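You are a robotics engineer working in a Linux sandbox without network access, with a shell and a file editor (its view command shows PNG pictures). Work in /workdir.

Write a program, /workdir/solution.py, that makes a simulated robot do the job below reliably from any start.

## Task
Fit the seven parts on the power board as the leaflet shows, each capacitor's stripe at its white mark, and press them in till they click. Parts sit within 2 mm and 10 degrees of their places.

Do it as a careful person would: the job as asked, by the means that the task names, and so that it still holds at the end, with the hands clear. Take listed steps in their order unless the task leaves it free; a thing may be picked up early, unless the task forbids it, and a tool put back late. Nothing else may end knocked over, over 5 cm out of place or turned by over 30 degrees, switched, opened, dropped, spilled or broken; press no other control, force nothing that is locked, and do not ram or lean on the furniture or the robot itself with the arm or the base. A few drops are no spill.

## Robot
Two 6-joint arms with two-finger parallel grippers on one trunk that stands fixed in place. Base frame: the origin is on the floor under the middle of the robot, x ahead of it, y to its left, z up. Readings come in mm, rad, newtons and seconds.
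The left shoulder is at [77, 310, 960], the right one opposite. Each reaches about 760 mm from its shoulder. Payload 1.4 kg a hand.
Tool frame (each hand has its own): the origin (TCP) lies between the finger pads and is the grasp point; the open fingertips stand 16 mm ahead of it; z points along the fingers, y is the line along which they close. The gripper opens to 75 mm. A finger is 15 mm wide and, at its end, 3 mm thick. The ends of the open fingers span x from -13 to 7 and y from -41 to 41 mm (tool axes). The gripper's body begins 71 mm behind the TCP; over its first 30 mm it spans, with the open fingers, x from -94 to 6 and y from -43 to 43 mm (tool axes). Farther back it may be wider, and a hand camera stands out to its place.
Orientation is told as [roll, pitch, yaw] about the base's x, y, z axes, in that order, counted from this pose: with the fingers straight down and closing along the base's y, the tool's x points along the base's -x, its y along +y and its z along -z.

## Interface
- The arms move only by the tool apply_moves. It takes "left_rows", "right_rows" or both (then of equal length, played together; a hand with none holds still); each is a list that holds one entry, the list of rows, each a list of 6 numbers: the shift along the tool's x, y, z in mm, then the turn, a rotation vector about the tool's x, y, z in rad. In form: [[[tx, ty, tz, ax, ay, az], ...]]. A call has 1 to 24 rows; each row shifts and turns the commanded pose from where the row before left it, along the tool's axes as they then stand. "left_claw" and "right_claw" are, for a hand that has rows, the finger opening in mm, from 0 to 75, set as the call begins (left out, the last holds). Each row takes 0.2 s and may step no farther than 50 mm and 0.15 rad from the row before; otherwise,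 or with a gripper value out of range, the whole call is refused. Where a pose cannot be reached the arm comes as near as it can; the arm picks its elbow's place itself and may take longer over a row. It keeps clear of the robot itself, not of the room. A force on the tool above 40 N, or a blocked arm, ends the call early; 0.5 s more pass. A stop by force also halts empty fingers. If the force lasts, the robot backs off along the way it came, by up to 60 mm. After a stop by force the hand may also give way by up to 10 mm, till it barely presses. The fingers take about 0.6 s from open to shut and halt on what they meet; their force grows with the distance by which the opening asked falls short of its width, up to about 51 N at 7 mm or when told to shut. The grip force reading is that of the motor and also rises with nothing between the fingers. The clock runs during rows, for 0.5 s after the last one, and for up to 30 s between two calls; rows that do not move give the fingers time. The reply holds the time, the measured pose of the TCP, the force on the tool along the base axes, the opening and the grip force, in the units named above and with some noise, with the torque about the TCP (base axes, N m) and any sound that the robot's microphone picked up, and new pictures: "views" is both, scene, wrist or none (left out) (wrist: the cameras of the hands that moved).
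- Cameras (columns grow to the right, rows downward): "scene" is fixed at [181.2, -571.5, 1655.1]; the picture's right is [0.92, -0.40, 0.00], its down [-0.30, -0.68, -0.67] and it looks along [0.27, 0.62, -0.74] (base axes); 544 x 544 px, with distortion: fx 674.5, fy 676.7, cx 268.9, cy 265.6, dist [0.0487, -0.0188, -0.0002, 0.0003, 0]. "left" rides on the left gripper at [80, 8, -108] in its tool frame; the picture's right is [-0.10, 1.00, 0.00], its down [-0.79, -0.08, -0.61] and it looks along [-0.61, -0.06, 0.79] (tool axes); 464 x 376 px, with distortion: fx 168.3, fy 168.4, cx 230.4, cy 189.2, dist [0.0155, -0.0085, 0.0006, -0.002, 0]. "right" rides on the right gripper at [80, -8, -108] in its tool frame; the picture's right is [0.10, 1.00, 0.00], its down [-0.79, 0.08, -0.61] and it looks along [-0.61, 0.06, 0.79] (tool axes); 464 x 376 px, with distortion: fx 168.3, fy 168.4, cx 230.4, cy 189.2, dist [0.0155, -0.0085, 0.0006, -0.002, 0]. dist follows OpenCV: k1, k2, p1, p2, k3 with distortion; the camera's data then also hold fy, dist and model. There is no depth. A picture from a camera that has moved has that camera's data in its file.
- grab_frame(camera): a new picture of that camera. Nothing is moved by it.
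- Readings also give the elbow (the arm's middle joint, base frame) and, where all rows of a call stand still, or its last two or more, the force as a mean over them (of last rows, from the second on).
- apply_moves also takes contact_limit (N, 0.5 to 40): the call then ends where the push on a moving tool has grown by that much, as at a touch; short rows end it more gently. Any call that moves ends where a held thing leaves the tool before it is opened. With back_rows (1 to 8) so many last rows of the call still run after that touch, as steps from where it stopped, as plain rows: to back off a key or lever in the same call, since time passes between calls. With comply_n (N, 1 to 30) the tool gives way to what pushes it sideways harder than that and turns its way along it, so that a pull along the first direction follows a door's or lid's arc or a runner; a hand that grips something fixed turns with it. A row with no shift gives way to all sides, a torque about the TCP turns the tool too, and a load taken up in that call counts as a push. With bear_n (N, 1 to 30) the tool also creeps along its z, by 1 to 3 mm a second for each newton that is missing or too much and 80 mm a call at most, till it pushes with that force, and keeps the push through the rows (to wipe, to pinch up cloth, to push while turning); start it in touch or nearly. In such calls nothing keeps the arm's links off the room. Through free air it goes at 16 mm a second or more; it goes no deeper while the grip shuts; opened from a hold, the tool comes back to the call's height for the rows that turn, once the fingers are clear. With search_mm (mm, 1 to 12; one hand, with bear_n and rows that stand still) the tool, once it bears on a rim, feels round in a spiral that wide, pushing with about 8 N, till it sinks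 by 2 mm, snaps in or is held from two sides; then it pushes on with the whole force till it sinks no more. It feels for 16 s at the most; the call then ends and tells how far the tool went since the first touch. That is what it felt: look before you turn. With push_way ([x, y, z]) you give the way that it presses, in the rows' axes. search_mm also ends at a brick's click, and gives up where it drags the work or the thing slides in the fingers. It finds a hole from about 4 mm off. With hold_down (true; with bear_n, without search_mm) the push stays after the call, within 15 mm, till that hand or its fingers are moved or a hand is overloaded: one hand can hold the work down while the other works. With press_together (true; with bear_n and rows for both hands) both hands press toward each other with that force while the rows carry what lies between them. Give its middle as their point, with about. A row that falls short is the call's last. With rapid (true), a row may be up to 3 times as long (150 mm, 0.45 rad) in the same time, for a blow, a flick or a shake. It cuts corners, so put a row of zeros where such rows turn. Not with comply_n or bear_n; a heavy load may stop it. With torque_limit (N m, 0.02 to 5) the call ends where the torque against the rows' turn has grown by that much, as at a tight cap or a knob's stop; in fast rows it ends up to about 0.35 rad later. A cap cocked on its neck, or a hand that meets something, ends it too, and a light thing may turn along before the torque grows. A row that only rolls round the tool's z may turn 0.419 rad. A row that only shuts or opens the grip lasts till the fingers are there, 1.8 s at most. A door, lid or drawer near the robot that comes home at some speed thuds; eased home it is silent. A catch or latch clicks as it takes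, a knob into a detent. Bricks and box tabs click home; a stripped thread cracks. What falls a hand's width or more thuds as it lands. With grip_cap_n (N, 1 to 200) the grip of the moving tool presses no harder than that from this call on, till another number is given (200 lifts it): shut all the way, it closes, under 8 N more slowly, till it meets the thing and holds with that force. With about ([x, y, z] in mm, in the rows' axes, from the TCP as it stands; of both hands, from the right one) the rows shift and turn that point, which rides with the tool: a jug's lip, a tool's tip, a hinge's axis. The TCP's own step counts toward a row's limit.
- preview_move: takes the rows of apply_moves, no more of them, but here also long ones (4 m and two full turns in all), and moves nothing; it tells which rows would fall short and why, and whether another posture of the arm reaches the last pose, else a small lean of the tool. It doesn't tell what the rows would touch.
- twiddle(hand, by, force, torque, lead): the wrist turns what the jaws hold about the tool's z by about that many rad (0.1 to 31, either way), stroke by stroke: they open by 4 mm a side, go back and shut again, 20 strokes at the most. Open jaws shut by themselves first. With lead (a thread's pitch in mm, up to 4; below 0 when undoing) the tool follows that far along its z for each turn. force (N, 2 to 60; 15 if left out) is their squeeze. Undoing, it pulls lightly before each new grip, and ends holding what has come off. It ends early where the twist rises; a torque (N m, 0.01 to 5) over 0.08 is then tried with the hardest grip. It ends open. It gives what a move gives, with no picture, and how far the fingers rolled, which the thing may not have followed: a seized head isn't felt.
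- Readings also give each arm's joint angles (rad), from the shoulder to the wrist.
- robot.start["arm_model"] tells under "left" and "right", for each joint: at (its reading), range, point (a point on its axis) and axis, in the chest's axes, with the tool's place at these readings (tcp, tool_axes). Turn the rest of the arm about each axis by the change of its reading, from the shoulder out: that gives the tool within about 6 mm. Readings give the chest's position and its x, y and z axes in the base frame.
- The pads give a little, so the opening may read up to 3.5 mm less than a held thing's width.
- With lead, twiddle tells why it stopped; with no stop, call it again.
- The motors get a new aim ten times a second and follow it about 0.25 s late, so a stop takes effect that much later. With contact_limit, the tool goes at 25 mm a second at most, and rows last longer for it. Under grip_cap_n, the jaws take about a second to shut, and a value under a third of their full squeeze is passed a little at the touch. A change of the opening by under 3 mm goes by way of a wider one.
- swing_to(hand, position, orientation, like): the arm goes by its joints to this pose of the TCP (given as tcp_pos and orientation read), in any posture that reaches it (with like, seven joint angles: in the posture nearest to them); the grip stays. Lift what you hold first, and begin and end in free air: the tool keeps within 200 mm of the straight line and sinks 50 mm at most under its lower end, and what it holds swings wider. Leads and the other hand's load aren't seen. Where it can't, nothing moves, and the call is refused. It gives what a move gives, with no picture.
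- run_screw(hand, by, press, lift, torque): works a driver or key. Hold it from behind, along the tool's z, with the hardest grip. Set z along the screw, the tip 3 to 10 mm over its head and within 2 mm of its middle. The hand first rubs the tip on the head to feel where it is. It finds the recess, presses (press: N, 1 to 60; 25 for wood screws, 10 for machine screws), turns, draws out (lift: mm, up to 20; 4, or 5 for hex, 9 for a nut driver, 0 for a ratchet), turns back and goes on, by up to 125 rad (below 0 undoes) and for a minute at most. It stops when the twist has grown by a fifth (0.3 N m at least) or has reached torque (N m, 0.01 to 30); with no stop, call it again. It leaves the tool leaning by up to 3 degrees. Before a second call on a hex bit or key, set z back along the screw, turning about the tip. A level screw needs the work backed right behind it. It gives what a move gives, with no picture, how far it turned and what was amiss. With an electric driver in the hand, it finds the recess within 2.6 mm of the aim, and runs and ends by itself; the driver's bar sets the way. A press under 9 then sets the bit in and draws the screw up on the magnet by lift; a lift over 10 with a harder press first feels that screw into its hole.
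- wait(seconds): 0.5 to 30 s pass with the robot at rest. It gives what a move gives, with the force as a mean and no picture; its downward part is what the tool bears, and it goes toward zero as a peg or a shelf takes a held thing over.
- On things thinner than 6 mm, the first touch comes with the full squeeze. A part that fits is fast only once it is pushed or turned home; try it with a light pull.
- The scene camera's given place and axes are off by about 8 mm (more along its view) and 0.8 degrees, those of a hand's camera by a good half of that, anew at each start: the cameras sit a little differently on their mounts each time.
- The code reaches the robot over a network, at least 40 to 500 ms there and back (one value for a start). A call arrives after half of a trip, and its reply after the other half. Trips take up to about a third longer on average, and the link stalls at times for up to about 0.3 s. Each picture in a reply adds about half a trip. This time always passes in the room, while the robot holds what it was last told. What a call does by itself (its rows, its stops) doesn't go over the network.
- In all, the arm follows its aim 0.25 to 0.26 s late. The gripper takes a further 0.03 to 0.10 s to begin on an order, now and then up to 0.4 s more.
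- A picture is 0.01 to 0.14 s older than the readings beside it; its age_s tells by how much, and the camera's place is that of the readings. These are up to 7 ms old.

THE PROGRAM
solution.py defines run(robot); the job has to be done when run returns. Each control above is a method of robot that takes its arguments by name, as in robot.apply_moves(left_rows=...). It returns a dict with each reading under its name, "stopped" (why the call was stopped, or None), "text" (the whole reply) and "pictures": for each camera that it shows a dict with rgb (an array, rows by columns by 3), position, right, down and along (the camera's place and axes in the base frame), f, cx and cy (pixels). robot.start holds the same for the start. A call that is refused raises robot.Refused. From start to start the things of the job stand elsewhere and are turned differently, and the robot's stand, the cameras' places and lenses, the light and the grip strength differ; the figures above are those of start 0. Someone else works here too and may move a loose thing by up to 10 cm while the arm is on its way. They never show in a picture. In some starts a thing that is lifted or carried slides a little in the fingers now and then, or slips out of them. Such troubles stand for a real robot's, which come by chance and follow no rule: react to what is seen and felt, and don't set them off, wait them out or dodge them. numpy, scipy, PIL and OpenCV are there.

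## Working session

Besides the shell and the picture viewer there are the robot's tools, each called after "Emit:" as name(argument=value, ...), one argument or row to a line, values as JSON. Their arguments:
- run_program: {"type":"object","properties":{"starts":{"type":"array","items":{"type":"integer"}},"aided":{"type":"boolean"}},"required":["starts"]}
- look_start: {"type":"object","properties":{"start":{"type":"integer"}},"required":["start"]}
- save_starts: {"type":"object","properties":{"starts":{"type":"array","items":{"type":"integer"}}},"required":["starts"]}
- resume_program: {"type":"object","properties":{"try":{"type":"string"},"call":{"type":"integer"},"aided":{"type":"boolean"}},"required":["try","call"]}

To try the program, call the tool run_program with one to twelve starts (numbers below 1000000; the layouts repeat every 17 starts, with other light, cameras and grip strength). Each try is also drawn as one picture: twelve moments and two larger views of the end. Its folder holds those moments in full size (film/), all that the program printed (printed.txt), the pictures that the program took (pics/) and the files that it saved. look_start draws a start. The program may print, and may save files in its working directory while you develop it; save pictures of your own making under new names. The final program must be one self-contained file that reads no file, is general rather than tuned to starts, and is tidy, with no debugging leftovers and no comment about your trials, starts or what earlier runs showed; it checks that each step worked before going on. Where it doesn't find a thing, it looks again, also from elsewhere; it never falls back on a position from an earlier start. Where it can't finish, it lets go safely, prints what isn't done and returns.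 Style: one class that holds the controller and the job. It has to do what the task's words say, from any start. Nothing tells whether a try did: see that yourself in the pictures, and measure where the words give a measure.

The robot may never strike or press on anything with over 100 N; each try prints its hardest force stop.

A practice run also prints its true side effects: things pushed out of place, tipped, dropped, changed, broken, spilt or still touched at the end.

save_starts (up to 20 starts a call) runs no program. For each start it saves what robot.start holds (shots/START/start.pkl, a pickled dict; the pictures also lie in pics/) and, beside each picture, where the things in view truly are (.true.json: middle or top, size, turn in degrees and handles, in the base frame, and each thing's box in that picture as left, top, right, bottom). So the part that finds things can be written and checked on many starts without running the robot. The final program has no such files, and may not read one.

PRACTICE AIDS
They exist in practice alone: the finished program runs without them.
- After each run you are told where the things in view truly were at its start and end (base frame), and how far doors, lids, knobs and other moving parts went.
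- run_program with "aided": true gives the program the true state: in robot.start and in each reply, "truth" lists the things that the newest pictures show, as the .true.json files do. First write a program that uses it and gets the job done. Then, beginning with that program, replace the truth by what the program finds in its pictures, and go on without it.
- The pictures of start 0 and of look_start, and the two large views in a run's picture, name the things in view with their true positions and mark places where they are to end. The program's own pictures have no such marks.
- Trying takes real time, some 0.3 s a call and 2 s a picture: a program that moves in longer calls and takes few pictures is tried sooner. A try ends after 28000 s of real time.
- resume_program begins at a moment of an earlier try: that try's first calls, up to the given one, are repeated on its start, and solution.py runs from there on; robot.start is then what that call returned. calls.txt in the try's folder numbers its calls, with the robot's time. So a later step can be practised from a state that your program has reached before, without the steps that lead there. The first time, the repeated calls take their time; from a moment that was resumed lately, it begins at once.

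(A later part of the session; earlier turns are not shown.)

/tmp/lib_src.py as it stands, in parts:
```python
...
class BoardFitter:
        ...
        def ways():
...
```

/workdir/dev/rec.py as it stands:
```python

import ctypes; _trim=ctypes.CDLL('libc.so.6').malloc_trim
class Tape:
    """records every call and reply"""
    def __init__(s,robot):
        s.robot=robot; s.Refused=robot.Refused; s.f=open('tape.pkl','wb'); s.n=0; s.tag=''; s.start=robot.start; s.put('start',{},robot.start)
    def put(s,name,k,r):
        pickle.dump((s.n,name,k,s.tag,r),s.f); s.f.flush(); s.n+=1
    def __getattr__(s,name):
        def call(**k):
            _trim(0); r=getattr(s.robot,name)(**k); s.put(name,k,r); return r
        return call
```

```bash
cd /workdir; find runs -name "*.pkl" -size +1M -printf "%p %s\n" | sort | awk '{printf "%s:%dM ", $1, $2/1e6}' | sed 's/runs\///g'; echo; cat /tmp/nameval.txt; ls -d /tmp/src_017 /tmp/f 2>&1
```

```text
003_start0/log.pkl:11M 004_start16/log.pkl:2M 005_start8/log.pkl:18M 007_start25/log.pkl:28M 007_start42/log.pkl:28M 007_start59/log.pkl:28M 007_start8/log.pkl:28M 008_start16/log.pkl:2M 008_start33/log.pkl:2M 008_start50/log.pkl:2M 008_start67/log.pkl:4M 008_start84/log.pkl:2M 009_start25/show1.pkl:3M 009_start25/show2.pkl:3M 009_start25/show3.pkl:3M 009_start25/show4.pkl:3M 009_start25/show5.pkl:3M 009_start25/show6.pkl:3M 009_start25/show7.pkl:3M 009_start25/show8.pkl:3M 009_start25/show9.pkl:3M 009_start25/tape.pkl:24M 009_start4/show1.pkl:3M 009_start4/show2.pkl:3M 009_start4/show3.pkl:3M 009_start4/show4.pkl:3M 009_start4/show5.pkl:3M 009_start4/show6.pkl:3M 009_start4/show7.pkl:3M 009_start4/show8.pkl:3M 009_start4/show9.pkl:3M 009_start4/tape.pkl:24M 009_start42/show1.pkl:3M 009_start42/show2.pkl:3M 009_start42/show3.pkl:3M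 009_start42/show4.pkl:3M 009_start42/show5.pkl:3M 009_start42/show6.pkl:3M 009_start42/show7.pkl:3M 009_start42/show8.pkl:3M 009_start42/show9.pkl:3M 009_start42/tape.pkl:24M 009_start59/show1.pkl:3M 009_start59/show2.pkl:3M 009_start59/show3.pkl:3M 009_start59/show4.pkl:3M 009_start59/show5.pkl:3M 009_start59/show6.pkl:3M 009_start59/show7.pkl:3M 009_start59/show8.pkl:3M 009_start59/tape.pkl:23M 009_start76/show1.pkl:3M 009_start76/show2.pkl:3M 009_start76/show3.pkl:3M 009_start76/show4.pkl:3M 009_start76/show5.pkl:3M 009_start76/show6.pkl:3M 009_start76/show7.pkl:3M 009_start76/show8.pkl:3M 009_start76/show9.pkl:3M 009_start76/tape.pkl:24M 009_start8/show1.pkl:3M 009_start8/show2.pkl:3M 009_start8/show3.pkl:3M 009_start8/show4.pkl:3M 009_start8/show5.pkl:3M 009_start8/show6.pkl:3M 009_start8/show7.pkl:3M 009_start8/show8.pkl:3M 009_start8/tape.pkl:23M 010_start102/tape.pkl:19M 010_start103/tape.pkl:20M 010_start104/tape.pkl:4M 010_start105/tape.pkl:18M 010_start106/tape.pkl:19M 010_start107/tape.pkl:17M 010_start108/tape.pkl:19M 010_start109/tape.pkl:18M 010_start110/tape.pkl:18M 010_start111/tape.pkl:4M 010_start112/tape.pkl:19M 010_start113/tape.pkl:18M 011_start114/tape.pkl:22M 011_start115/tape.pkl:21M 011_start116/tape.pkl:22M 011_start117/tape.pkl:20M 011_start118/tape.pkl:20M 011_start121/tape.pkl:21M 011_start128/tape.pkl:20M 012_start16/keep.pkl:13M 012_start16/tape.pkl:31M 012_start200/tape.pkl:2M 012_start201/tape.pkl:2M 012_start26/keep.pkl:21M 012_start26/tape.pkl:38M 012_start3/tape.pkl:13M 012_start33/keep.pkl:19M 012_start33/tape.pkl:39M 014_start1700/keep.pkl:7M 014_start1700/tape.pkl:21M 014_start1701/keep.pkl:13M 014_start1701/tape.pkl:27M 014_start1703/keep.pkl:11M 014_start1703/tape.pkl:26M 014_start1704/keep.pkl:7M 014_start1704/tape.pkl:23M 014_start1705/keep.pkl:9M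 014_start1705/tape.pkl:26M 014_start1706/keep.pkl:5M 014_start1706/tape.pkl:23M 014_start1707/keep.pkl:10M 014_start1707/tape.pkl:25M 014_start1708/keep.pkl:19M 014_start1708/tape.pkl:34M 014_start1709/tape.pkl:14M 014_start1710/keep.pkl:18M 014_start1710/tape.pkl:34M 014_start1711/keep.pkl:8M 014_start1711/tape.pkl:24M 014_start1715/keep.pkl:11M 014_start1715/tape.pkl:26M 015_start1729/tape.pkl:6M 016_start1742/keep.pkl:30M 016_start1745/keep.pkl:26M 016_start1750/keep.pkl:22M 017_start1753/keep.pkl:29M 017_start1755/keep.pkl:40M 017_start1758/keep.pkl:3M 017_start1760/keep.pkl:38M 017_start1761/keep.pkl:25M 017_start1764/keep.pkl:29M 
1717 L0 0.10 0.24 0.11 0.17 0.13 0.18 0.11 again 2 36 s
1718 L1 0.09 0.20 0.12 [small d5 y-179 t88/90 m0.05 w[1, 12]] 0.15 0.12 0.10 again 1 40 s
1720 L3 0.14 0.20 0.13 0.13 0.12 0.07 0.12 again 1 40 s
1722 L5 0.12 0.22 0.19 0.16 0.13 heat :- 0.11 again 1 48 s
1723 L6 0.13 0.20 0.14 0.27 0.15 0.13 0.08 again 1 37 s
1725 L8 0.15 0.24 0.16 0.13 0.14 0.11 0.11 again 1 33 s
1726 L9 0.08 0.27 0.20 0.17 0.16 0.14 0.12 again 2 36 s
1727 L10 0.13 0.19 0.12 0.13 0.19 0.23 0.10 again 3 31 s
1728 L11 0.14 0.21 0.17 0.19 0.15 0.10 0.14 again 1 30 s
1732 L15 0.06 0.18 0.16 0.10 0.12 0.12 0.11 again 0 27 s
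1733 L16 0.16 0.25 0.14 0.13 0.16 0.16 0.10 again 2 40 s
017_start1752 L1 0.09 0.21 0.08 0.11 0.15 0.13 0.10 again 1 37 s
017_start1753 L2 0.08 0.18 0.11 0.11 0.14 0.13 0.10 again 0 31 s
017_start1755 L4 0.09 0.20 0.14 0.13 0.19 0.08 0.10 again 0 32 s
017_start1758 L7 0.07 0.22 0.15 0.13 0.18 0.15 0.09 again 1 33 s
017_start1760 L9 0.11 0.31 0.13 0.14 0.16 0.18 0.13 again 1 28 s
017_start1761 L10 0.17 0.23 0.13 0.15 0.18 0.14 large:- again 1 26 s
017_start1763 L12 0.07 0.13 0.11 0.10 0.12 0.14 0.13 again 2 29 s
017_start1764 L13 0.09 0.18 0.15 0.11 0.14 0.05 [large d10 y-171 t59/122 m0.13 w[]] again 0 30 s
017_start1765 L14 0.16 0.15 0.11 0.11 0.12 [heat  d8 y-179 t72/108 m0.11 w[161]] 0.12 again 0 35 s
/tmp/f
/tmp/src_017
```

```bash
cd /workdir; ls dev; cat dev/p9.py; cat dev/build.py
```

```text
b8.pkl
b8b.pkl
base0.py
base1.py
bfit.py
build.py
cal7.pkl
camu.py
dbg.py
ed.py
ex.py
fake.py
fake2.py
insstat.py
joints.py
lay.py
lib.py
mont.py
namedet.py
names15.py
nameval.py
p1.py
p2.py
p3.py
p4.py
p5.py
p6.py
p7.py
p8.py
p9.py
rec.py
res.py
sim.py
summ.py
t1.py
t10.py
t11.py
t12.py
t13.py
t14.py
t15.py
t16.py
t17.py
t18.py
t19.py
t2.py
t20.py
t21.py
t22.py
t23.py
t24.py
t25.py
t26.py
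t27.py
t28.py
t29.py
t3.py
t30.py
t31.py
t32.py
t33.py
t34.py
t35.py
t36.py
t37.py
t38.py
t39.py
t4.py
t40.py
t41.py
t42.py
t43.py
t44.py
t45.py
t46.py
t47.py
t48.py
t5.py
t50.py
t6.py
t7.py
t8.py
t9.py
truth.json

def run(robot):
    watchdog(4200)
    f=BoardFitter(Tape(robot))
    try: f.run()
    except Exception:
        import traceback; f.log(traceback.format_exc()); print(traceback.format_exc()[-400:])
    import resource; f.log('END',time.process_time(),f.robot.n,resource.getrusage(0).ru_maxrss//1024,'MB')
"""build.py dev <script>  |  build.py final"""
import sys,glob,re
src=''.join(open(f).read() for f in sorted(glob.glob('/workdir/src/*.py')))
if sys.argv[1]=='final':
    src=''.join(l for l in src.splitlines(True) if '#DBG' not in l)
else:
    src+=open('/workdir/dev/dbg.py').read()+open('/workdir/dev/rec.py').read()+open(sys.argv[2]).read()
compile(src,'solution.py','exec'); open('/workdir/solution.py','w').write(src); print(len(src.splitlines()),'lines')
```

```bash
cd /workdir; grep -v "approach\|sight\|spot\|again\|block\|grip " runs/017_start1755/out.txt | sed -n '/===== barrel/,$p' | cut -c1-175 | head -75
```

```text
203 ===== barrel jack 76.49
203 PICK barrel jack right 4.59 seat 13.00 49.38 [ 0.51  0.07 -0.86]
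238 confirm barrel jack [-0.69  2.78 -0.47 -0.12  0.19  0.15] miss 0.11 0.11 236 -774.06 [0] vs [-7.9 14.  -0.1] yaw -171/-172 tilt 1/0
242 confirm barrel jack [ 0.08 -0.12 -0.09  0.04  0.13  0.08] miss 0.11 0.09 202 -568.86 [0] vs [-7.8 13.9 -0.2] yaw -171/-172 tilt 1/0
250 closing right 12.60 13.00
251 closed right 12.00 13.00 47.60 [-0.6 -1.2 -0.7]
266 inspect barrel jack [-0.31  0.67 -0.27  0.33  1.5   0.27] sd [0.39 0.16 0.61 0.64 0.75 0.61] miss 0.15 1193 [-876, -640, -599] [0, 236] [ 5.34 -0.41 -4.61] vs [-12.3   7.1
285 inspect barrel jack [ 0.1   0.22 -0.12 -0.31 -0.57 -0.2 ] sd [0.4  0.17 0.65 0.65 0.96 0.62] miss 0.11 1627 [-1763, -1495, -1497, -1448] [0] [0.18 0.35 0.24] vs [-9.4  6.6
285 PLAN barrel jack right 2.97 seat 46.722585857421336
291 !! drive ['stopped in row 16 (right hand): the held thing left the tool; the commanded pose is now the measured one']
291 !!! the barrel jack slipped out of the right hand
318 NAMED barrel jack vs [-10.8   7.8   0.4] yaw -167/-168 tilt 90/90 [0, 175, 230]
318 PICK barrel jack left 10.24 pass 22.00 27.48 [ 0.02 -0.   -1.  ]
337 confirm barrel jack [ 0.92 -0.77 -0.95 -0.09  0.19  0.11] miss 0.06 0.05 640 -813.83 [0, 202] vs [-9.9  7.1 -0.6] yaw -167/-168 tilt 90/90
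341 confirm barrel jack [ 0.22 -0.13 -0.27 -0.22 -0.07  0.06] miss 0.06 0.04 749 -1114.04 [0, 202] vs [-9.6  6.9 -0.8] yaw -167/-168 tilt 91/90
346 closing left 22.10 22
348 closed left 21.30 22 52.60 [ 0.7 -1.1  2.1]
362 inspect barrel jack [ 1.73 -0.05 -3.82  0.13  5.02 -0.11] sd [0.56 0.19 0.81 0.51 1.4  0.58] miss 0.09 2116 [-2636, -2322, -2436, -2268, -2370, -1997] [0, 199] [-1.33  1.1
382 inspect barrel jack [ 0.26 -0.09  1.66  0.53 -5.71  0.65] sd [0.53 0.16 0.82 0.36 0.78 0.58] miss 0.06 2056 [-2062, -1603, -1546, -1376, -1521, -1196] [0] [ 1.3   0.3  -1.
382 PLAN barrel jack left 7.91 ('pass', np.float64(13.0), np.float64(36.29129215959915), array([3.16])) 27.67074348306211
392 offered barrel jack [-0.69 -0.43 -1.73  0.09  0.03  0.23] lined [4.26 4.72 5.03] sd [1.5  1.44 0.47] miss 0.42 185 -90.65
396 offered barrel jack [-1.29 -0.59 -1.73 -0.02  0.08  0.41] lined [3.94 4.81 5.22] sd [1.44 1.42 0.34] miss 0.46 395 -168.29
401 closing right 12.50 13.00
402 closed right 12.10 13.00 52.80 [-0.4 -1.9  1.1]
421 inspect barrel jack [ 0.61  0.82  0.77 -0.    4.05 -0.21] sd [0.5  0.21 0.74 0.63 1.04 0.6 ] miss 0.37 1611 [-954, -661, -950] [0, 3] [-1.28 -1.38 -0.76] vs [-12.9   7.3  
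428 !! drive ['stopped in row 24 (right hand): the held thing left the tool; the commanded pose is now the measured one']
428 !!! the barrel jack slipped out of the right hand
440 NAMED barrel jack vs [-10.3   7.    1.1] yaw 153/152 tilt 177/180 [0, 12, 47]
440 PICK barrel jack left 9.88 pass 13.00 54.65 [-0.03 -0.04 -1.  ]
459 confirm barrel jack [   0.36   -0.47   -1.82 -157.47   81.28    1.9 ] miss 0.31 0.74 558 3507.10 [0, 2, 12] vs [-21.1 -56.5  -5.8] yaw 152/152 tilt 1/180
501 NAMED large capacitor vs [-4.7  7.8 -1. ] yaw -162/-162 tilt 0/0 [0]
501 NAMED small capacitor vs [-5.2  6.4 -0.5] yaw -71/-72 tilt 0/0 [0]
501 NAMED small capacitor vs [37.2 21.5 -0.3] yaw 20/-72 tilt 0/0 [0, 249]
591 !!! the barrel jack isn't where it was
664 NAMED large capacitor vs [-5.3 10.3 -1.4] yaw -161/-162 tilt 0/0 [0]
664 NAMED heat sink vs [-14.2   9.1  -0.1] yaw -114/-115 tilt 1/0 [0]
664 NAMED small capacitor vs [36.9 22.9 -0.1] yaw 20/-72 tilt 0/0 [0, 143, 157]
664 NAMED small capacitor vs [-5.6  7.8 -0.3] yaw -71/-72 tilt 0/0 [0]
764 NAMED transformer vs [-13.6   8.    0.4] yaw -114/-115 tilt 0/0 [0, 71]
764 NAMED ring choke vs [-15.2   6.2   1. ] yaw 159/-24 tilt 91/95 [0]
927 NAMED barrel jack vs [-12.    6.5   0.3] yaw 153/152 tilt 178/180 [0, 141]
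927 PICK barrel jack right 10.32 pass 13.00 54.65 [-0.03 -0.02 -1.  ]
954 confirm barrel jack [ 1.59  1.04 -0.73  0.56 -0.59 -0.26] miss 0.06 0.02 538 -1116.44 [0, 149] vs [-10.4   7.5  -0.4] yaw 153/152 tilt 179/180
959 confirm barrel jack [ 0.16 -0.14 -0.29  0.03 -0.2  -0.03] miss 0.05 0.02 629 -1008.11 [0, 149] vs [-10.2   7.4  -0.7] yaw 153/152 tilt 179/180
964 closing right 12.80 13.00
965 closed right 12.50 13.00 46.60 [0.8 0.7 1.1]
982 inspect barrel jack [ 0.16  0.25 -0.32 -0.6  -0.07  0.65] sd [0.54 0.17 0.74 0.57 0.63 0.55] miss 0.06 1533 [-2378, -1973, -1930] [0] [ 2.33 -0.69 -2.12] vs [-11.6   8.5  
982 PLAN barrel jack right 9.50 ('pass', np.float64(22.0), np.float64(15.024871130596427), array([2.38])) 89.0234989660787
993 offered barrel jack [-0.13 -1.57 -1.1  -0.07 -0.03 -0.07] lined [ 1.43 -0.52 -0.71] sd [0.38 1.5  1.1 ] miss 0.03 234 -157.40
997 offered barrel jack [-0.23 -2.13 -1.27 -0.13 -0.07 -0.13] lined [ 1.38 -0.83 -0.37] sd [0.28 1.3  0.86] miss 0.04 472 -313.52
1006 closing left 21.80 22
1007 closed left 21.30 22 52.90 [1.1 0.3 0. ]
1033 inspect barrel jack [-0.57 -0.09  2.11 -0.27  4.7   0.57] sd [0.42 0.16 0.66 0.56 1.09 0.5 ] miss 0.07 2022 [-2174, -1583, -1728, -1625, -1492] [0] [-1.62 -0.1  -2.22] vs
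1033 PLAN barrel jack left 9.58 seat 4.951042808102738
1042 CYCLE barrel jack 0 14 [-0.  0.  0.] [0. 0. 0.]
1048   pressed [ 6.68 -2.04  3.63 -0.42 -0.48 -0.35] [-0.8  2.1  6.2] []
1048 stand barrel jack before [ 5.73  0.41  4.99 -0.07 -0.18  0.03] after [ 5.73 -0.77  4.87  0.91 -0.28  0.15]
1048 CYCLE barrel jack 1 32 [ 0. -0.  0.] [2.87 0.21 0.  ]
1058   pressed [ 7.6  -0.89  3.48 -0.15 -0.74 -0.32] [-1.6  0.1  6.9] []
1058 stand barrel jack before [ 3.72  1.52  4.88  0.27 -0.45  0.14] after [ 3.71  1.25  4.83 -0.21 -0.54  0.21]
1058 CYCLE barrel jack 2 14 [-0.26  0.34  0.  ] [3.   0.97 0.  ]
1064   pressed [ 7.75 -0.98  3.4  -0.31 -0.91  0.04] [-1.2  2.3  6.7] []
1064 stand barrel jack before [ 3.68  0.9   4.74 -0.1  -0.6   0.41] after [ 3.65  0.88  4.8  -0.04 -0.53  0.4 ]
1064 CYCLE barrel jack 3 32 [-0.49 -0.21  0.  ] [3.   1.42 0.  ]
1074   pressed [ 7.8   0.01  3.52 -0.03 -0.79 -0.17] [0.5 0.9 7.5] []
1074 stand barrel jack before [ 3.36  1.05  5.13  0.35 -0.61  0.2 ] after [ 3.4   1.4   4.87  0.39 -0.64  0.19]
1074 CYCLE barrel jack 4 14 [ 0.3  -0.07  0.  ] [3.   1.94 0.  ]
1080   pressed [ 6.9  -0.57  2.86 -0.09 -0.39 -0.07] [-1.4  2.1  6.4] []
1080 stand barrel jack before [ 2.77 -0.18  4.76  0.24 -0.22  0.23] after [ 2.76 -0.08  4.84  0.22 -0.15  0.2 ]
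1080 CYCLE barrel jack 5 32 [-0.21 -0.13  0.  ] [3.   1.85 0.  ]
1090   pressed [ 6.94 -0.44  3.17  0.12 -0.79  0.02] [-0.2  1.3  6.7] []
1090 stand barrel jack before [ 2.55  0.56  4.29  0.58 -0.37  0.48] after [ 2.51 -0.35  4.75  0.67 -0.28  0.47]
1090 CYCLE barrel jack 6 32 [-0.11  0.29  0.  ] [3.   2.13 0.  ]
1100   pressed [ 7.5  -0.42  3.83 -0.23 -0.9  -0.06] [-1.1  0.8  6.2] []
1100 stand barrel jack before [ 3.28 -0.48  5.29  0.14 -0.6   0.24] after [ 3.31  0.12  4.85 -0.05 -0.72  0.26]
```

```bash
cd /workdir; awk '$1>=428 && $1<=930' runs/017_start1755/out.txt | grep -v "approach\|sight\|again\|grip " | sed 's/np.float64//g' | cut -c1-150 | head -70; grep "leaflet\|block" runs/017_start1755/out.txt | head -6
```

```text
428 !! drive ['stopped in row 24 (right hand): the held thing left the tool; the commanded pose is now the measured one']
428 !!! the barrel jack slipped out of the right hand
440 spot [305.83 -40.05 784.  ] []
440 spot [318. 252. 784.] []
440 spot [262. 274. 784.] []
440 spot [256. 306. 772.] []
440 spot [294. -26. 772.] [('barrel jack', -1285, (0.05), 1719), ('barrel jack', -1273, (0.05), 1745), ('barrel jack', -1238, (0.08), 1728)]
440 NAMED barrel jack vs [-10.3   7.    1.1] yaw 153/152 tilt 177/180 [0, 12, 47]
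440 PICK barrel jack left 9.88 pass 13.00 54.65 [-0.03 -0.04 -1.  ]
459 confirm barrel jack [   0.36   -0.47   -1.82 -157.47   81.28    1.9 ] miss 0.31 0.74 558 3507.10 [0, 2, 12] vs [-21.1 -56.5  -5.8] yaw 152/152 til
475 block right 1.51 [ 534.61 -199.08  760.  ] -71.00
501 block right 1.53 [ 534.61 -199.08  760.  ] -71.00
501 spot [ 554. -194.  784.] [('large capacitor', -8432, (0.13), 6400), ('large capacitor', -7355, (0.24), 6429), ('large capacitor', -6436, (0.29), 6
501 NAMED large capacitor vs [-4.7  7.8 -1. ] yaw -162/-162 tilt 0/0 [0]
501 spot [340. 206. 784.] [('barrel jack', 0, 9.0, 0), ('barrel jack', 0, 9.0, 0), ('barrel jack', 0, 9.0, 0)]
501 spot [302. 242. 784.] [('barrel jack', 0, 9.0, 0), ('barrel jack', 0, 9.0, 0)]
501 spot [ 464. -224.  784.] [('small capacitor', -4153, (0.12), 3037), ('small capacitor', -3613, (0.2), 3058)]
501 NAMED small capacitor vs [-5.2  6.4 -0.5] yaw -71/-72 tilt 0/0 [0]
501 spot [ 508. -208.  784.] [('small capacitor', -3069, (0.13), 3152), ('small capacitor', -2820, (0.17), 3130), ('small capacitor', -2785, (0.18), 3
501 NAMED small capacitor vs [37.2 21.5 -0.3] yaw 20/-72 tilt 0/0 [0, 249]
501 spot [320. 196. 784.] []
501 spot [ 596. -236.  772.] []
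501 spot [324. 246. 784.] []
501 spot [ 580. -252.  772.] []
501 spot [ 440. -192.  772.] []
501 spot [ 550. -142.  772.] []
501 spot [358. 192. 784.] []
548 spot [362. 230. 784.] []
548 spot [352. 254. 772.] []
548 spot [340. 204. 784.] [('barrel jack', 0, 9.0, 0), ('barrel jack', 0, 9.0, 0), ('barrel jack', 0, 9.0, 0), ('barrel jack', 0, 9.0, 0)]
548 spot [342. 276. 772.] []
548 spot [332. 296. 772.] []
548 spot [302. 242. 784.] [('barrel jack', 0, (1.02), 13), ('barrel jack', 0, 9.0, 0), ('barrel jack', 0, 9.0, 0), ('barrel jack', 0, 9.0, 0), ('barre
548 spot [328. 318. 772.] []
548 spot [322. 252. 784.] []
548 spot [362. 206. 784.] []
548 spot [320. 194. 784.] []
548 spot [342. 182. 784.] [('barrel jack', -7, (0.57), 15), ('barrel jack', -4, (0.68), 11), ('barrel jack', -3, (0.42), 10), ('barrel jack', -3, (0.7
591 spot [306. 314. 772.] []
591 spot [308. 292. 772.] []
591 spot [308. 336. 772.] []
591 spot [312. 258. 784.] []
591 spot [306. 358. 772.] []
591 spot [296. 378. 772.] []
591 spot [286. 398. 772.] []
591 spot [286. 330. 772.] []
591 spot [378. 294. 772.] []
591 spot [374. 226. 784.] []
591 spot [372. 256. 772.] []
591 spot [280. 420. 772.] [('barrel jack', 0, 9.0, 0), ('barrel jack', 0, (0.06), 13), ('barrel jack', 0, (0.07), 14), ('barrel jack', 0, (0.08), 13),
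591 !!! the barrel jack isn't where it was
613 block left 1.09 [322.   227.93 760.  ] -118.00
628 block left 1.13 [322.   227.93 760.  ] -118.00
642 block right 1.02 [ 532.37 -195.27  760.  ] -67.00
664 block right 1.41 [ 534.61 -199.08  760.  ] -71.00
664 spot [ 554. -194.  784.] [('large capacitor', -7261, (0.13), 5381), ('large capacitor', -6361, (0.23), 5380), ('heat sink', -5868, (0.23), 4944), 
664 NAMED large capacitor vs [-5.3 10.3 -1.4] yaw -161/-162 tilt 0/0 [0]
664 spot [376. 200. 784.] [('heat sink', -3841, (0.11), 4935), ('heat sink', -2890, (0.21), 4954), ('heat sink', -2521, (0.29), 4907)]
664 NAMED heat sink vs [-14.2   9.1  -0.1] yaw -114/-115 tilt 1/0 [0]
664 spot [ 508. -208.  784.] [('small capacitor', -2383, (0.13), 2276), ('small capacitor', -2240, (0.16), 2253), ('small capacitor', -2225, (0.16), 2
664 NAMED small capacitor vs [36.9 22.9 -0.1] yaw 20/-72 tilt 0/0 [0, 143, 157]
664 spot [404. 220. 784.] []
664 spot [ 466. -224.  784.] [('small capacitor', -2897, (0.12), 2207), ('small capacitor', -2508, (0.22), 2212), ('small capacitor', -2389, (0.22), 2
664 NAMED small capacitor vs [-5.6  7.8 -0.3] yaw -71/-72 tilt 0/0 [0]
664 spot [256. 252. 784.] [('ring choke', -115, (0.33), 650), ('barrel jack', -68, (0.53), 471), ('barrel jack', -45, (0.62), 482), ('ring choke', -27
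664 spot [302.  34. 772.] []
664 spot [370. 146. 772.] []
664 spot [ 446. -192.  772.] []
664 spot [372. 124. 772.] []
664 spot [ 568. -212.  784.] []
6 leaflet 1.72 [521.32  93.99 760.  ] 16.50
81 leaflet 1.68 [518.77 104.84 760.  ] 15.00
98 block left 1.32 [321.33 222.71 760.  ] -114.00
138 block left 1.55 [319.51 223.52 760.  ] -114.00
153 block right 1.34 [ 535.85 -196.54  760.  ] -71.00
203 block right 1.46 [ 535.5 -197.5  760. ] -70.00
```

Emit:
save_starts(
  starts=[1753,1755,1760,1761,1764,1742,1745,1750],
)

```text
shots/1753: start.pkl, pics/000_scene.true.json, pics/000_right.true.json, pics/000_left.true.json
shots/1755: start.pkl, pics/000_scene.true.json, pics/000_right.true.json, pics/000_left.true.json
shots/1760: start.pkl, pics/000_scene.true.json, pics/000_right.true.json, pics/000_left.true.json
shots/1761: start.pkl, pics/000_scene.true.json, pics/000_right.true.json, pics/000_left.true.json
shots/1764: start.pkl, pics/000_scene.true.json, pics/000_right.true.json, pics/000_left.true.json
shots/1742: start.pkl, pics/000_scene.true.json, pics/000_right.true.json, pics/000_left.true.json
shots/1745: start.pkl, pics/000_scene.true.json, pics/000_right.true.json, pics/000_left.true.json
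shots/1750: start.pkl, pics/000_scene.true.json, pics/000_right.true.json, pics/000_left.true.json
```

```bash
cd /workdir; python3 - <<'E'
import cv2,numpy as np
ims=[cv2.imread(f'shots/{s}/pics/000_scene.png') for s in (1755,1760,1764)]
cv2.imwrite('/tmp/a.png',np.hstack(ims))
import pickle
for s in (1755,1760,1764,1753,1761):
    p=pickle.load(open(f'shots/{s}/start.pkl','rb'))['pictures']['scene'];print({k:(np.round(v,2) if k not in('rgb','model') else '') for k,v in p.items() if k in ('position','along','f')})
E
```

```text
{'position': array([-175.5,  808.3, 1545.5]), 'along': array([ 0.46, -0.69, -0.56]), 'f': np.float64(734.1)}
{'position': array([ 322.2,  597.5, 1600.1]), 'along': array([ 0.1 , -0.67, -0.74]), 'f': np.float64(629.8)}
{'position': array([ 130. ,  587.5, 1590.6]), 'along': array([ 0.39, -0.55, -0.74]), 'f': np.float64(640.5)}
{'position': array([ 252.2,  546.9, 1655.5]), 'along': array([ 0.17, -0.61, -0.77]), 'f': np.float64(580.5)}
{'position': array([  43.4,   69.6, 2060.7]), 'along': array([ 0.28, -0.11, -0.95]), 'f': np.float64(734.1)}
```

View /tmp/a.png

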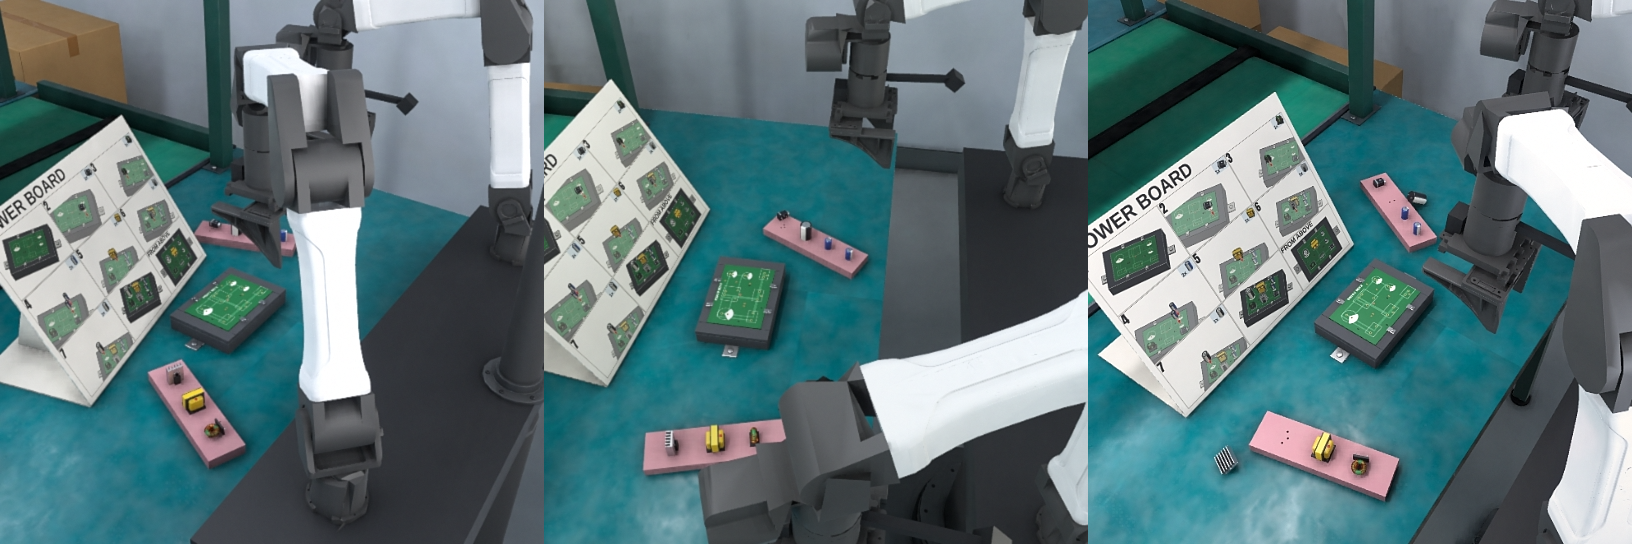

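View /workdir/runs/017_start1755/film.png

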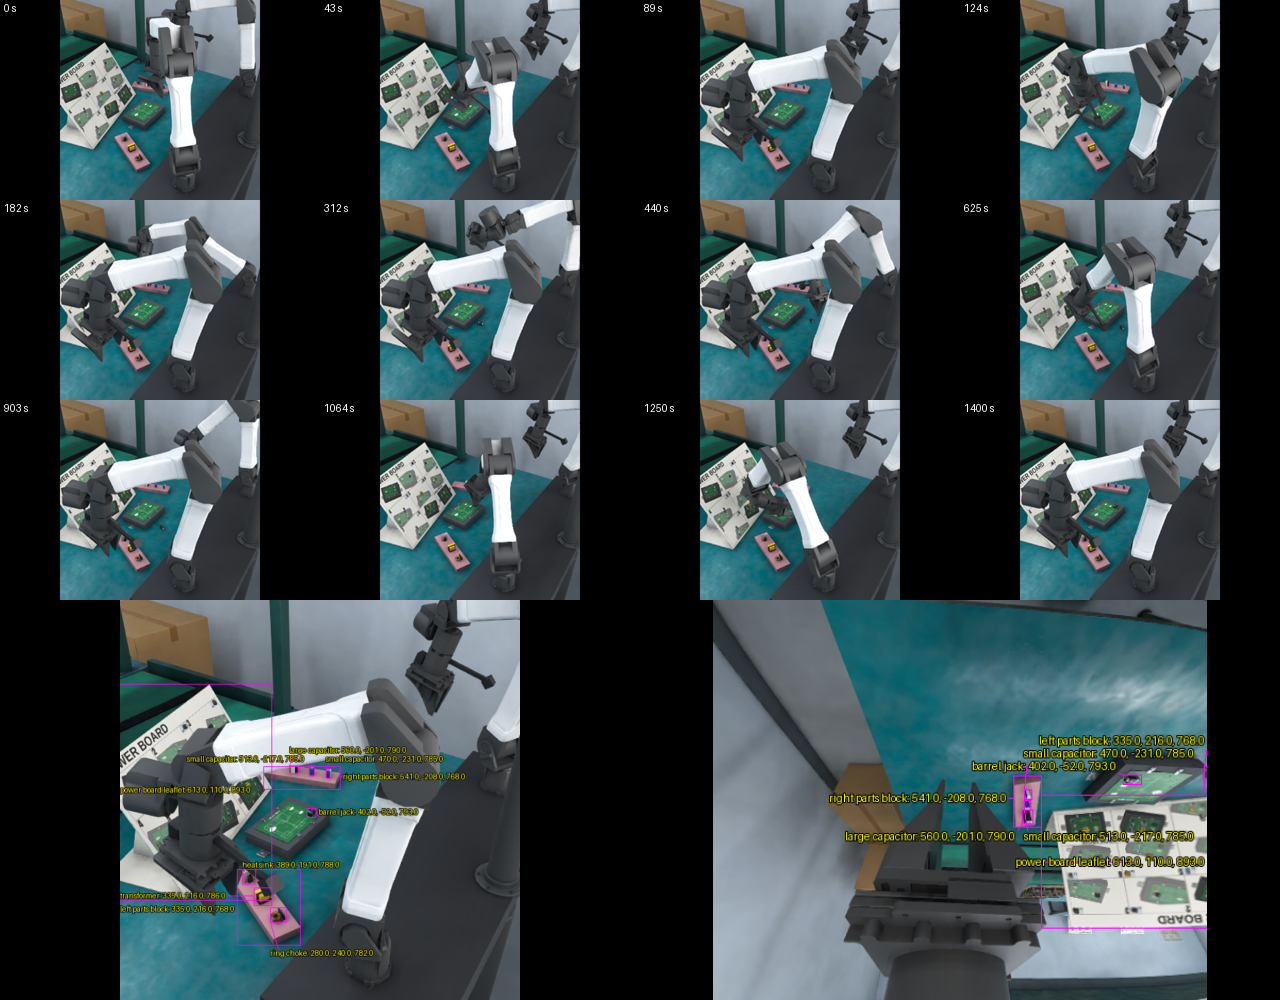

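```bash
cd /workdir; cat > /tmp/tr.py <<'E'
import numpy as np
from scipy.spatial import cKDTree
D=np.pi/180
def spiral(n=32): 
    k=np.arange(n);return 6.1*np.interp(k,(0,9,n),(.4,1.3,.1))*np.exp(1j*k*66*D)
def short():
    k=np.arange(14);return 6.1*np.sin((k+1)*np.pi/15)**.7*np.exp(1j*k*60*D)
def star(n,step,a0,a1,per=2):
    k=np.arange(n//per+1);p=np.interp(k,(0,len(k)*.75,len(k)-1),(a0,a1,1))*np.exp(1j*k*step*D)
    return p
def ellipse(n,w,rot,A,b):
    k=np.arange(n);a=A*np.interp(k,(0,4,n*.7,n),(.6,1,.9,.1));return a*(np.cos(k*w*D)+1j*b*np.sin(k*w*D))*np.exp(1j*k*rot*D)
rng=np.random.default_rng(0)
def run(P,R,sig,rho=.6):
    hit=[];ends=[]
    for _ in range(25):
        c=np.r_[0,P*np.exp(1j*rng.uniform(0,7)),0];an=rng.uniform(.7,1.3);c=c.real*an+1j*c.imag/an
        c=c+rng.normal(0,.5,len(c))+1j*rng.normal(0,.5,len(c))
        t=complex(*rng.normal(0,1.5,2));path=[t]
        for a,b in zip(c,c[1:]):
            for x in np.linspace(a,b,int(abs(b-a)/.25)+2):
                d=x-t
                if abs(d)>R: t=x-d/abs(d)*R;path.append(t)
        path=np.array(path);h=rng.normal(0,sig,(200,2));hit.append((cKDTree(np.c_[path.real,path.imag]).query(h)[0]<rho).mean());ends.append(abs(t))
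    return '%.2f/%.1f'%(np.mean(hit),np.mean(ends))
for name,P in dict(short=short(),spiral=spiral(),star165=star(32,167,8,8),star9=star(32,167,9.5,7),star3=star(32,162,9,7,3),ell0=ellipse(32,66,6,9,0),ell1=ellipse(32,66,6,9,.12),ell2=ellipse(32,66,-6,9,.2),ell3=ellipse(32,66,6,9,.3),ell80=ellipse(32,80,6,10,0)).items():
    print('%8s'%name,*[run(P,R,1.5) for R in (.5,2,3,4,5,6,8)],'|',*[run(P,R,2.5) for R in (.5,3,5)])
E
timeout 250 python3 /tmp/tr.py
```

```text
   short 0.45/0.7 0.39/1.8 0.42/1.8 0.44/1.5 0.54/1.2 0.33/0.7 0.06/1.3 | 0.46/0.7 0.43/1.8 0.30/1.1
  spiral 0.82/0.5 0.76/0.5 0.68/0.6 0.67/0.6 0.65/0.5 0.68/0.6 0.27/0.6 | 0.81/0.6 0.70/0.7 0.57/0.5
 star165 0.98/0.5 0.98/0.9 0.96/0.6 0.92/0.7 0.84/0.9 0.72/0.6 0.39/0.7 | 0.91/0.5 0.78/0.7 0.57/0.6
   star9 0.99/0.5 0.98/0.7 0.97/0.6 0.93/0.7 0.87/0.6 0.75/0.5 0.44/0.5 | 0.90/0.5 0.80/0.5 0.60/0.6
   star3 0.95/0.5 0.93/1.1 0.93/1.6 0.90/0.9 0.82/0.6 0.70/0.9 0.36/0.6 | 0.82/0.6 0.74/1.4 0.53/0.8
    ell0 0.93/0.5 0.90/0.6 0.85/0.7 0.81/0.7 0.72/0.5 0.63/0.5 0.33/0.8 | 0.78/0.6 0.63/0.6 0.44/0.6
    ell1 0.96/0.6 0.94/0.7 0.91/0.5 0.84/0.9 0.73/0.7 0.62/0.6 0.31/0.7 | 0.83/0.5 0.67/0.6 0.46/0.6
    ell2 0.95/0.6 0.95/0.6 0.93/0.6 0.90/0.6 0.81/0.6 0.66/0.6 0.31/0.5 | 0.83/0.8 0.74/0.6 0.53/0.6
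    ell3 0.94/0.5 0.93/1.0 0.93/0.7 0.91/0.7 0.80/0.6 0.68/0.7 0.30/0.6 | 0.85/0.6 0.80/0.6 0.51/0.6
   ell80 0.96/0.6 0.95/0.7 0.92/0.5 0.88/0.6 0.81/0.7 0.71/0.7 0.48/0.7 | 0.84/0.5 0.72/0.7 0.52/0.6
```

```bash
cd /workdir; python3 - <<'E'
import glob,re,numpy as np
# first inspect after an upright pick
for d in sorted(glob.glob('runs/01[67]_*')):
    up=None;ways=None
    for l in open(d+'/out.txt'):
        if ' confirm ' in l:
            m=re.search(r'tilt (\d+)/(\d+)',l);up=m and int(m.group(1))<8;ways=re.search(r'(\[[\d, ]+\]) (vs|$)',l);ways=ways and ways.group(1)
        if ' offered ' in l or 'slipped' in l: up=None
        if ' inspect ' in l and up:
            print(d[-4:],l.split(' sd ')[0][:80],ways);up=None
E
```

```text
1734 290 inspect barrel jack [ 0.07 -0.36  0.02  0.2   0.83 -0.09] [0]
1734 458 inspect small capacitor [ 0.32 -0.05 -0.09 -0.52  0.32 -2.51] [0]
1734 934 inspect transformer [-0.56 -0.27  0.85 -0.43 -0.3  -0.05] [0, 170]
1734 1289 inspect large capacitor [ 1.08 -0.41 -1.4  -1.31  0.92 -2.29] [0]
1742 276 inspect barrel jack [-0.28 -0.39  0.16 -0.05  0.52 -0.03] [0]
1742 332 inspect ring choke [ 0.11  0.28 -0.31  0.19  1.18  0.63] [0]
1742 436 inspect small capacitor [ 0.53 -0.44  0.08  0.57  0.59  1.79] [0]
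1742 675 inspect transformer [-0.24  0.48  0.32 -0.79 -2.32  0.  ] [0, 156]
1742 838 inspect large capacitor [ 0.9  -0.32 -1.35 -0.18  0.08 -0.94] [0]
1745 556 inspect small capacitor [-0.67  0.36  0.25 -0.13 -0.11  0.02] [0]
1745 616 inspect small capacitor [ 0.79 -0.07  0.38 -0.05 -0.56 -1.35] [0]
1745 824 inspect transformer [-0.1  -0.48  0.66  0.05 -0.83 -0.26] [0, 113]
1750 243 inspect barrel jack [-0.41 -0.38 -0.06 -0.18  0.05 -0.8 ] [0]
1750 380 inspect ring choke [-0.06 -0.12 -0.71  0.93 -0.41 -0.61] [0]
1750 482 inspect small capacitor [ 0.59 -0.31  0.44 -0.78  0.89 -3.94] [0]
1750 537 inspect small capacitor [ 0.13 -0.65  0.2  -0.21  1.09 -0.34] [0]
1750 586 inspect transformer [ 0.48 -0.46 -1.44  0.77 -0.25  0.17] [0, 122]
1750 633 inspect heat sink [ 0.41 -0.46  0.14 -0.17  1.07  0.9 ] [0]
1750 692 inspect large capacitor [ 0.22 -0.24 -1.07 -0.1  -0.31 -0.09] [0]
1752 234 inspect barrel jack [ 0.04 -0.14 -0.25 -0.   -0.24 -0.07] [0]
1752 1125 inspect small capacitor [-0.21  0.14  0.59 -0.08  1.61  0.64] [0]
1752 1188 inspect transformer [-0.52 -0.11  0.49 -0.68 -0.52 -0.49] [0, 125]
1752 1260 inspect heat sink [ 0.66 -0.2  -0.01  0.81 -1.71  2.76] [0]
1753 540 inspect small capacitor [ 0.12 -0.24  0.38 -0.1   0.32 -1.36] [0]
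1753 610 inspect small capacitor [ 0.61 -0.04 -0.11 -0.04  0.29 -1.66] [0]
1753 663 inspect transformer [-0.14 -0.65  0.34 -0.09  0.11  0.44] [0, 135]
1753 1188 inspect large capacitor [ 1.47 -0.22 -2.33  0.29 -1.23  0.83] [0]
1754 262 inspect barrel jack [-0.27 -0.21  0.4   0.38 -0.86 -0.45] [0]
1754 788 inspect small capacitor [-0.19  0.58  0.3   0.39 -0.14 -1.  ] [0]
1754 854 inspect small capacitor [-0.64  0.38 -0.63  0.6   0.75 -0.18] [0]
1754 914 inspect transformer [-0.98  0.09  0.48  0.52 -0.53 -0.19] [0, 184]
1754 984 inspect heat sink [-0.84 -0.03 -0.61 -0.11  0.34  0.58] [0]
1754 1063 inspect large capacitor [-1.08  0.59 -0.22  0.55 -0.41 -0.  ] [0]
1755 266 inspect barrel jack [-0.31  0.67 -0.27  0.33  1.5   0.27] [0]
1756 834 inspect transformer [-0.21 -0.03  0.28 -0.07  0.5   0.07] [0, 200]
1756 1123 inspect large capacitor [ 0.54 -0.15 -1.18  0.16  0.73 -0.91] [0]
1757 236 inspect barrel jack [0.44 0.32 0.25 0.09 0.52 0.29] [0]
1757 296 inspect ring choke [ 0.18 -0.11 -0.41  0.34  0.11 -0.15] [0]
1757 476 inspect small capacitor [0.13 0.32 0.33 0.16 1.24 0.82] [0]
1757 538 inspect transformer [-0.41 -0.21 -0.    0.33 -0.43  0.08] [0, 141]
1760 464 inspect ring choke [ 0.13 -0.33 -0.59  0.26 -0.03 -0.29] [0]
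1760 545 inspect small capacitor [ 0.14  0.07 -0.99 -1.3   0.69 -3.53] [0]
1760 602 inspect small capacitor [-0.25  0.08 -0.28  0.71  0.17  1.19] [0]
1761 430 inspect barrel jack [ 1.51  0.12  0.72  0.15 -0.24 -0.2 ] [0]
1761 481 inspect ring choke [-0.26 -0.08 -0.18  0.3   0.95 -0.04] [0]
1761 541 inspect small capacitor [ 0.35 -0.08  0.01  0.69 -0.09 -0.45] [0]
1761 599 inspect small capacitor [ 0.02  0.09 -0.22  0.4   1.48 -0.28] [0]
1761 670 inspect transformer [-0.88 -0.3   1.32 -0.4   0.36 -0.06] [0, 210]
1763 227 inspect barrel jack [ 0.24  0.06  0.02  0.12 -0.06  0.01] [0]
1763 897 inspect transformer [-1.47  0.12  2.17 -0.42 -0.54  0.47] [0, 123]
1764 309 inspect barrel jack [-1.36 -0.03 -0.73 -0.2   2.17 -0.01] [0, 221]
1764 779 inspect small capacitor [ 0.27  0.01  0.21  2.5  -0.5   0.09] [0]
1764 854 inspect small capacitor [-0.01  0.48 -0.33  0.54  1.05  1.55] [0]
1764 926 inspect transformer [ 0.41 -0.2   1.34  0.88 -0.24 -0.7 ] [0, 142]
1765 306 inspect barrel jack [ 0.56  0.14  0.13  0.25 -0.58 -0.46] [0]
```

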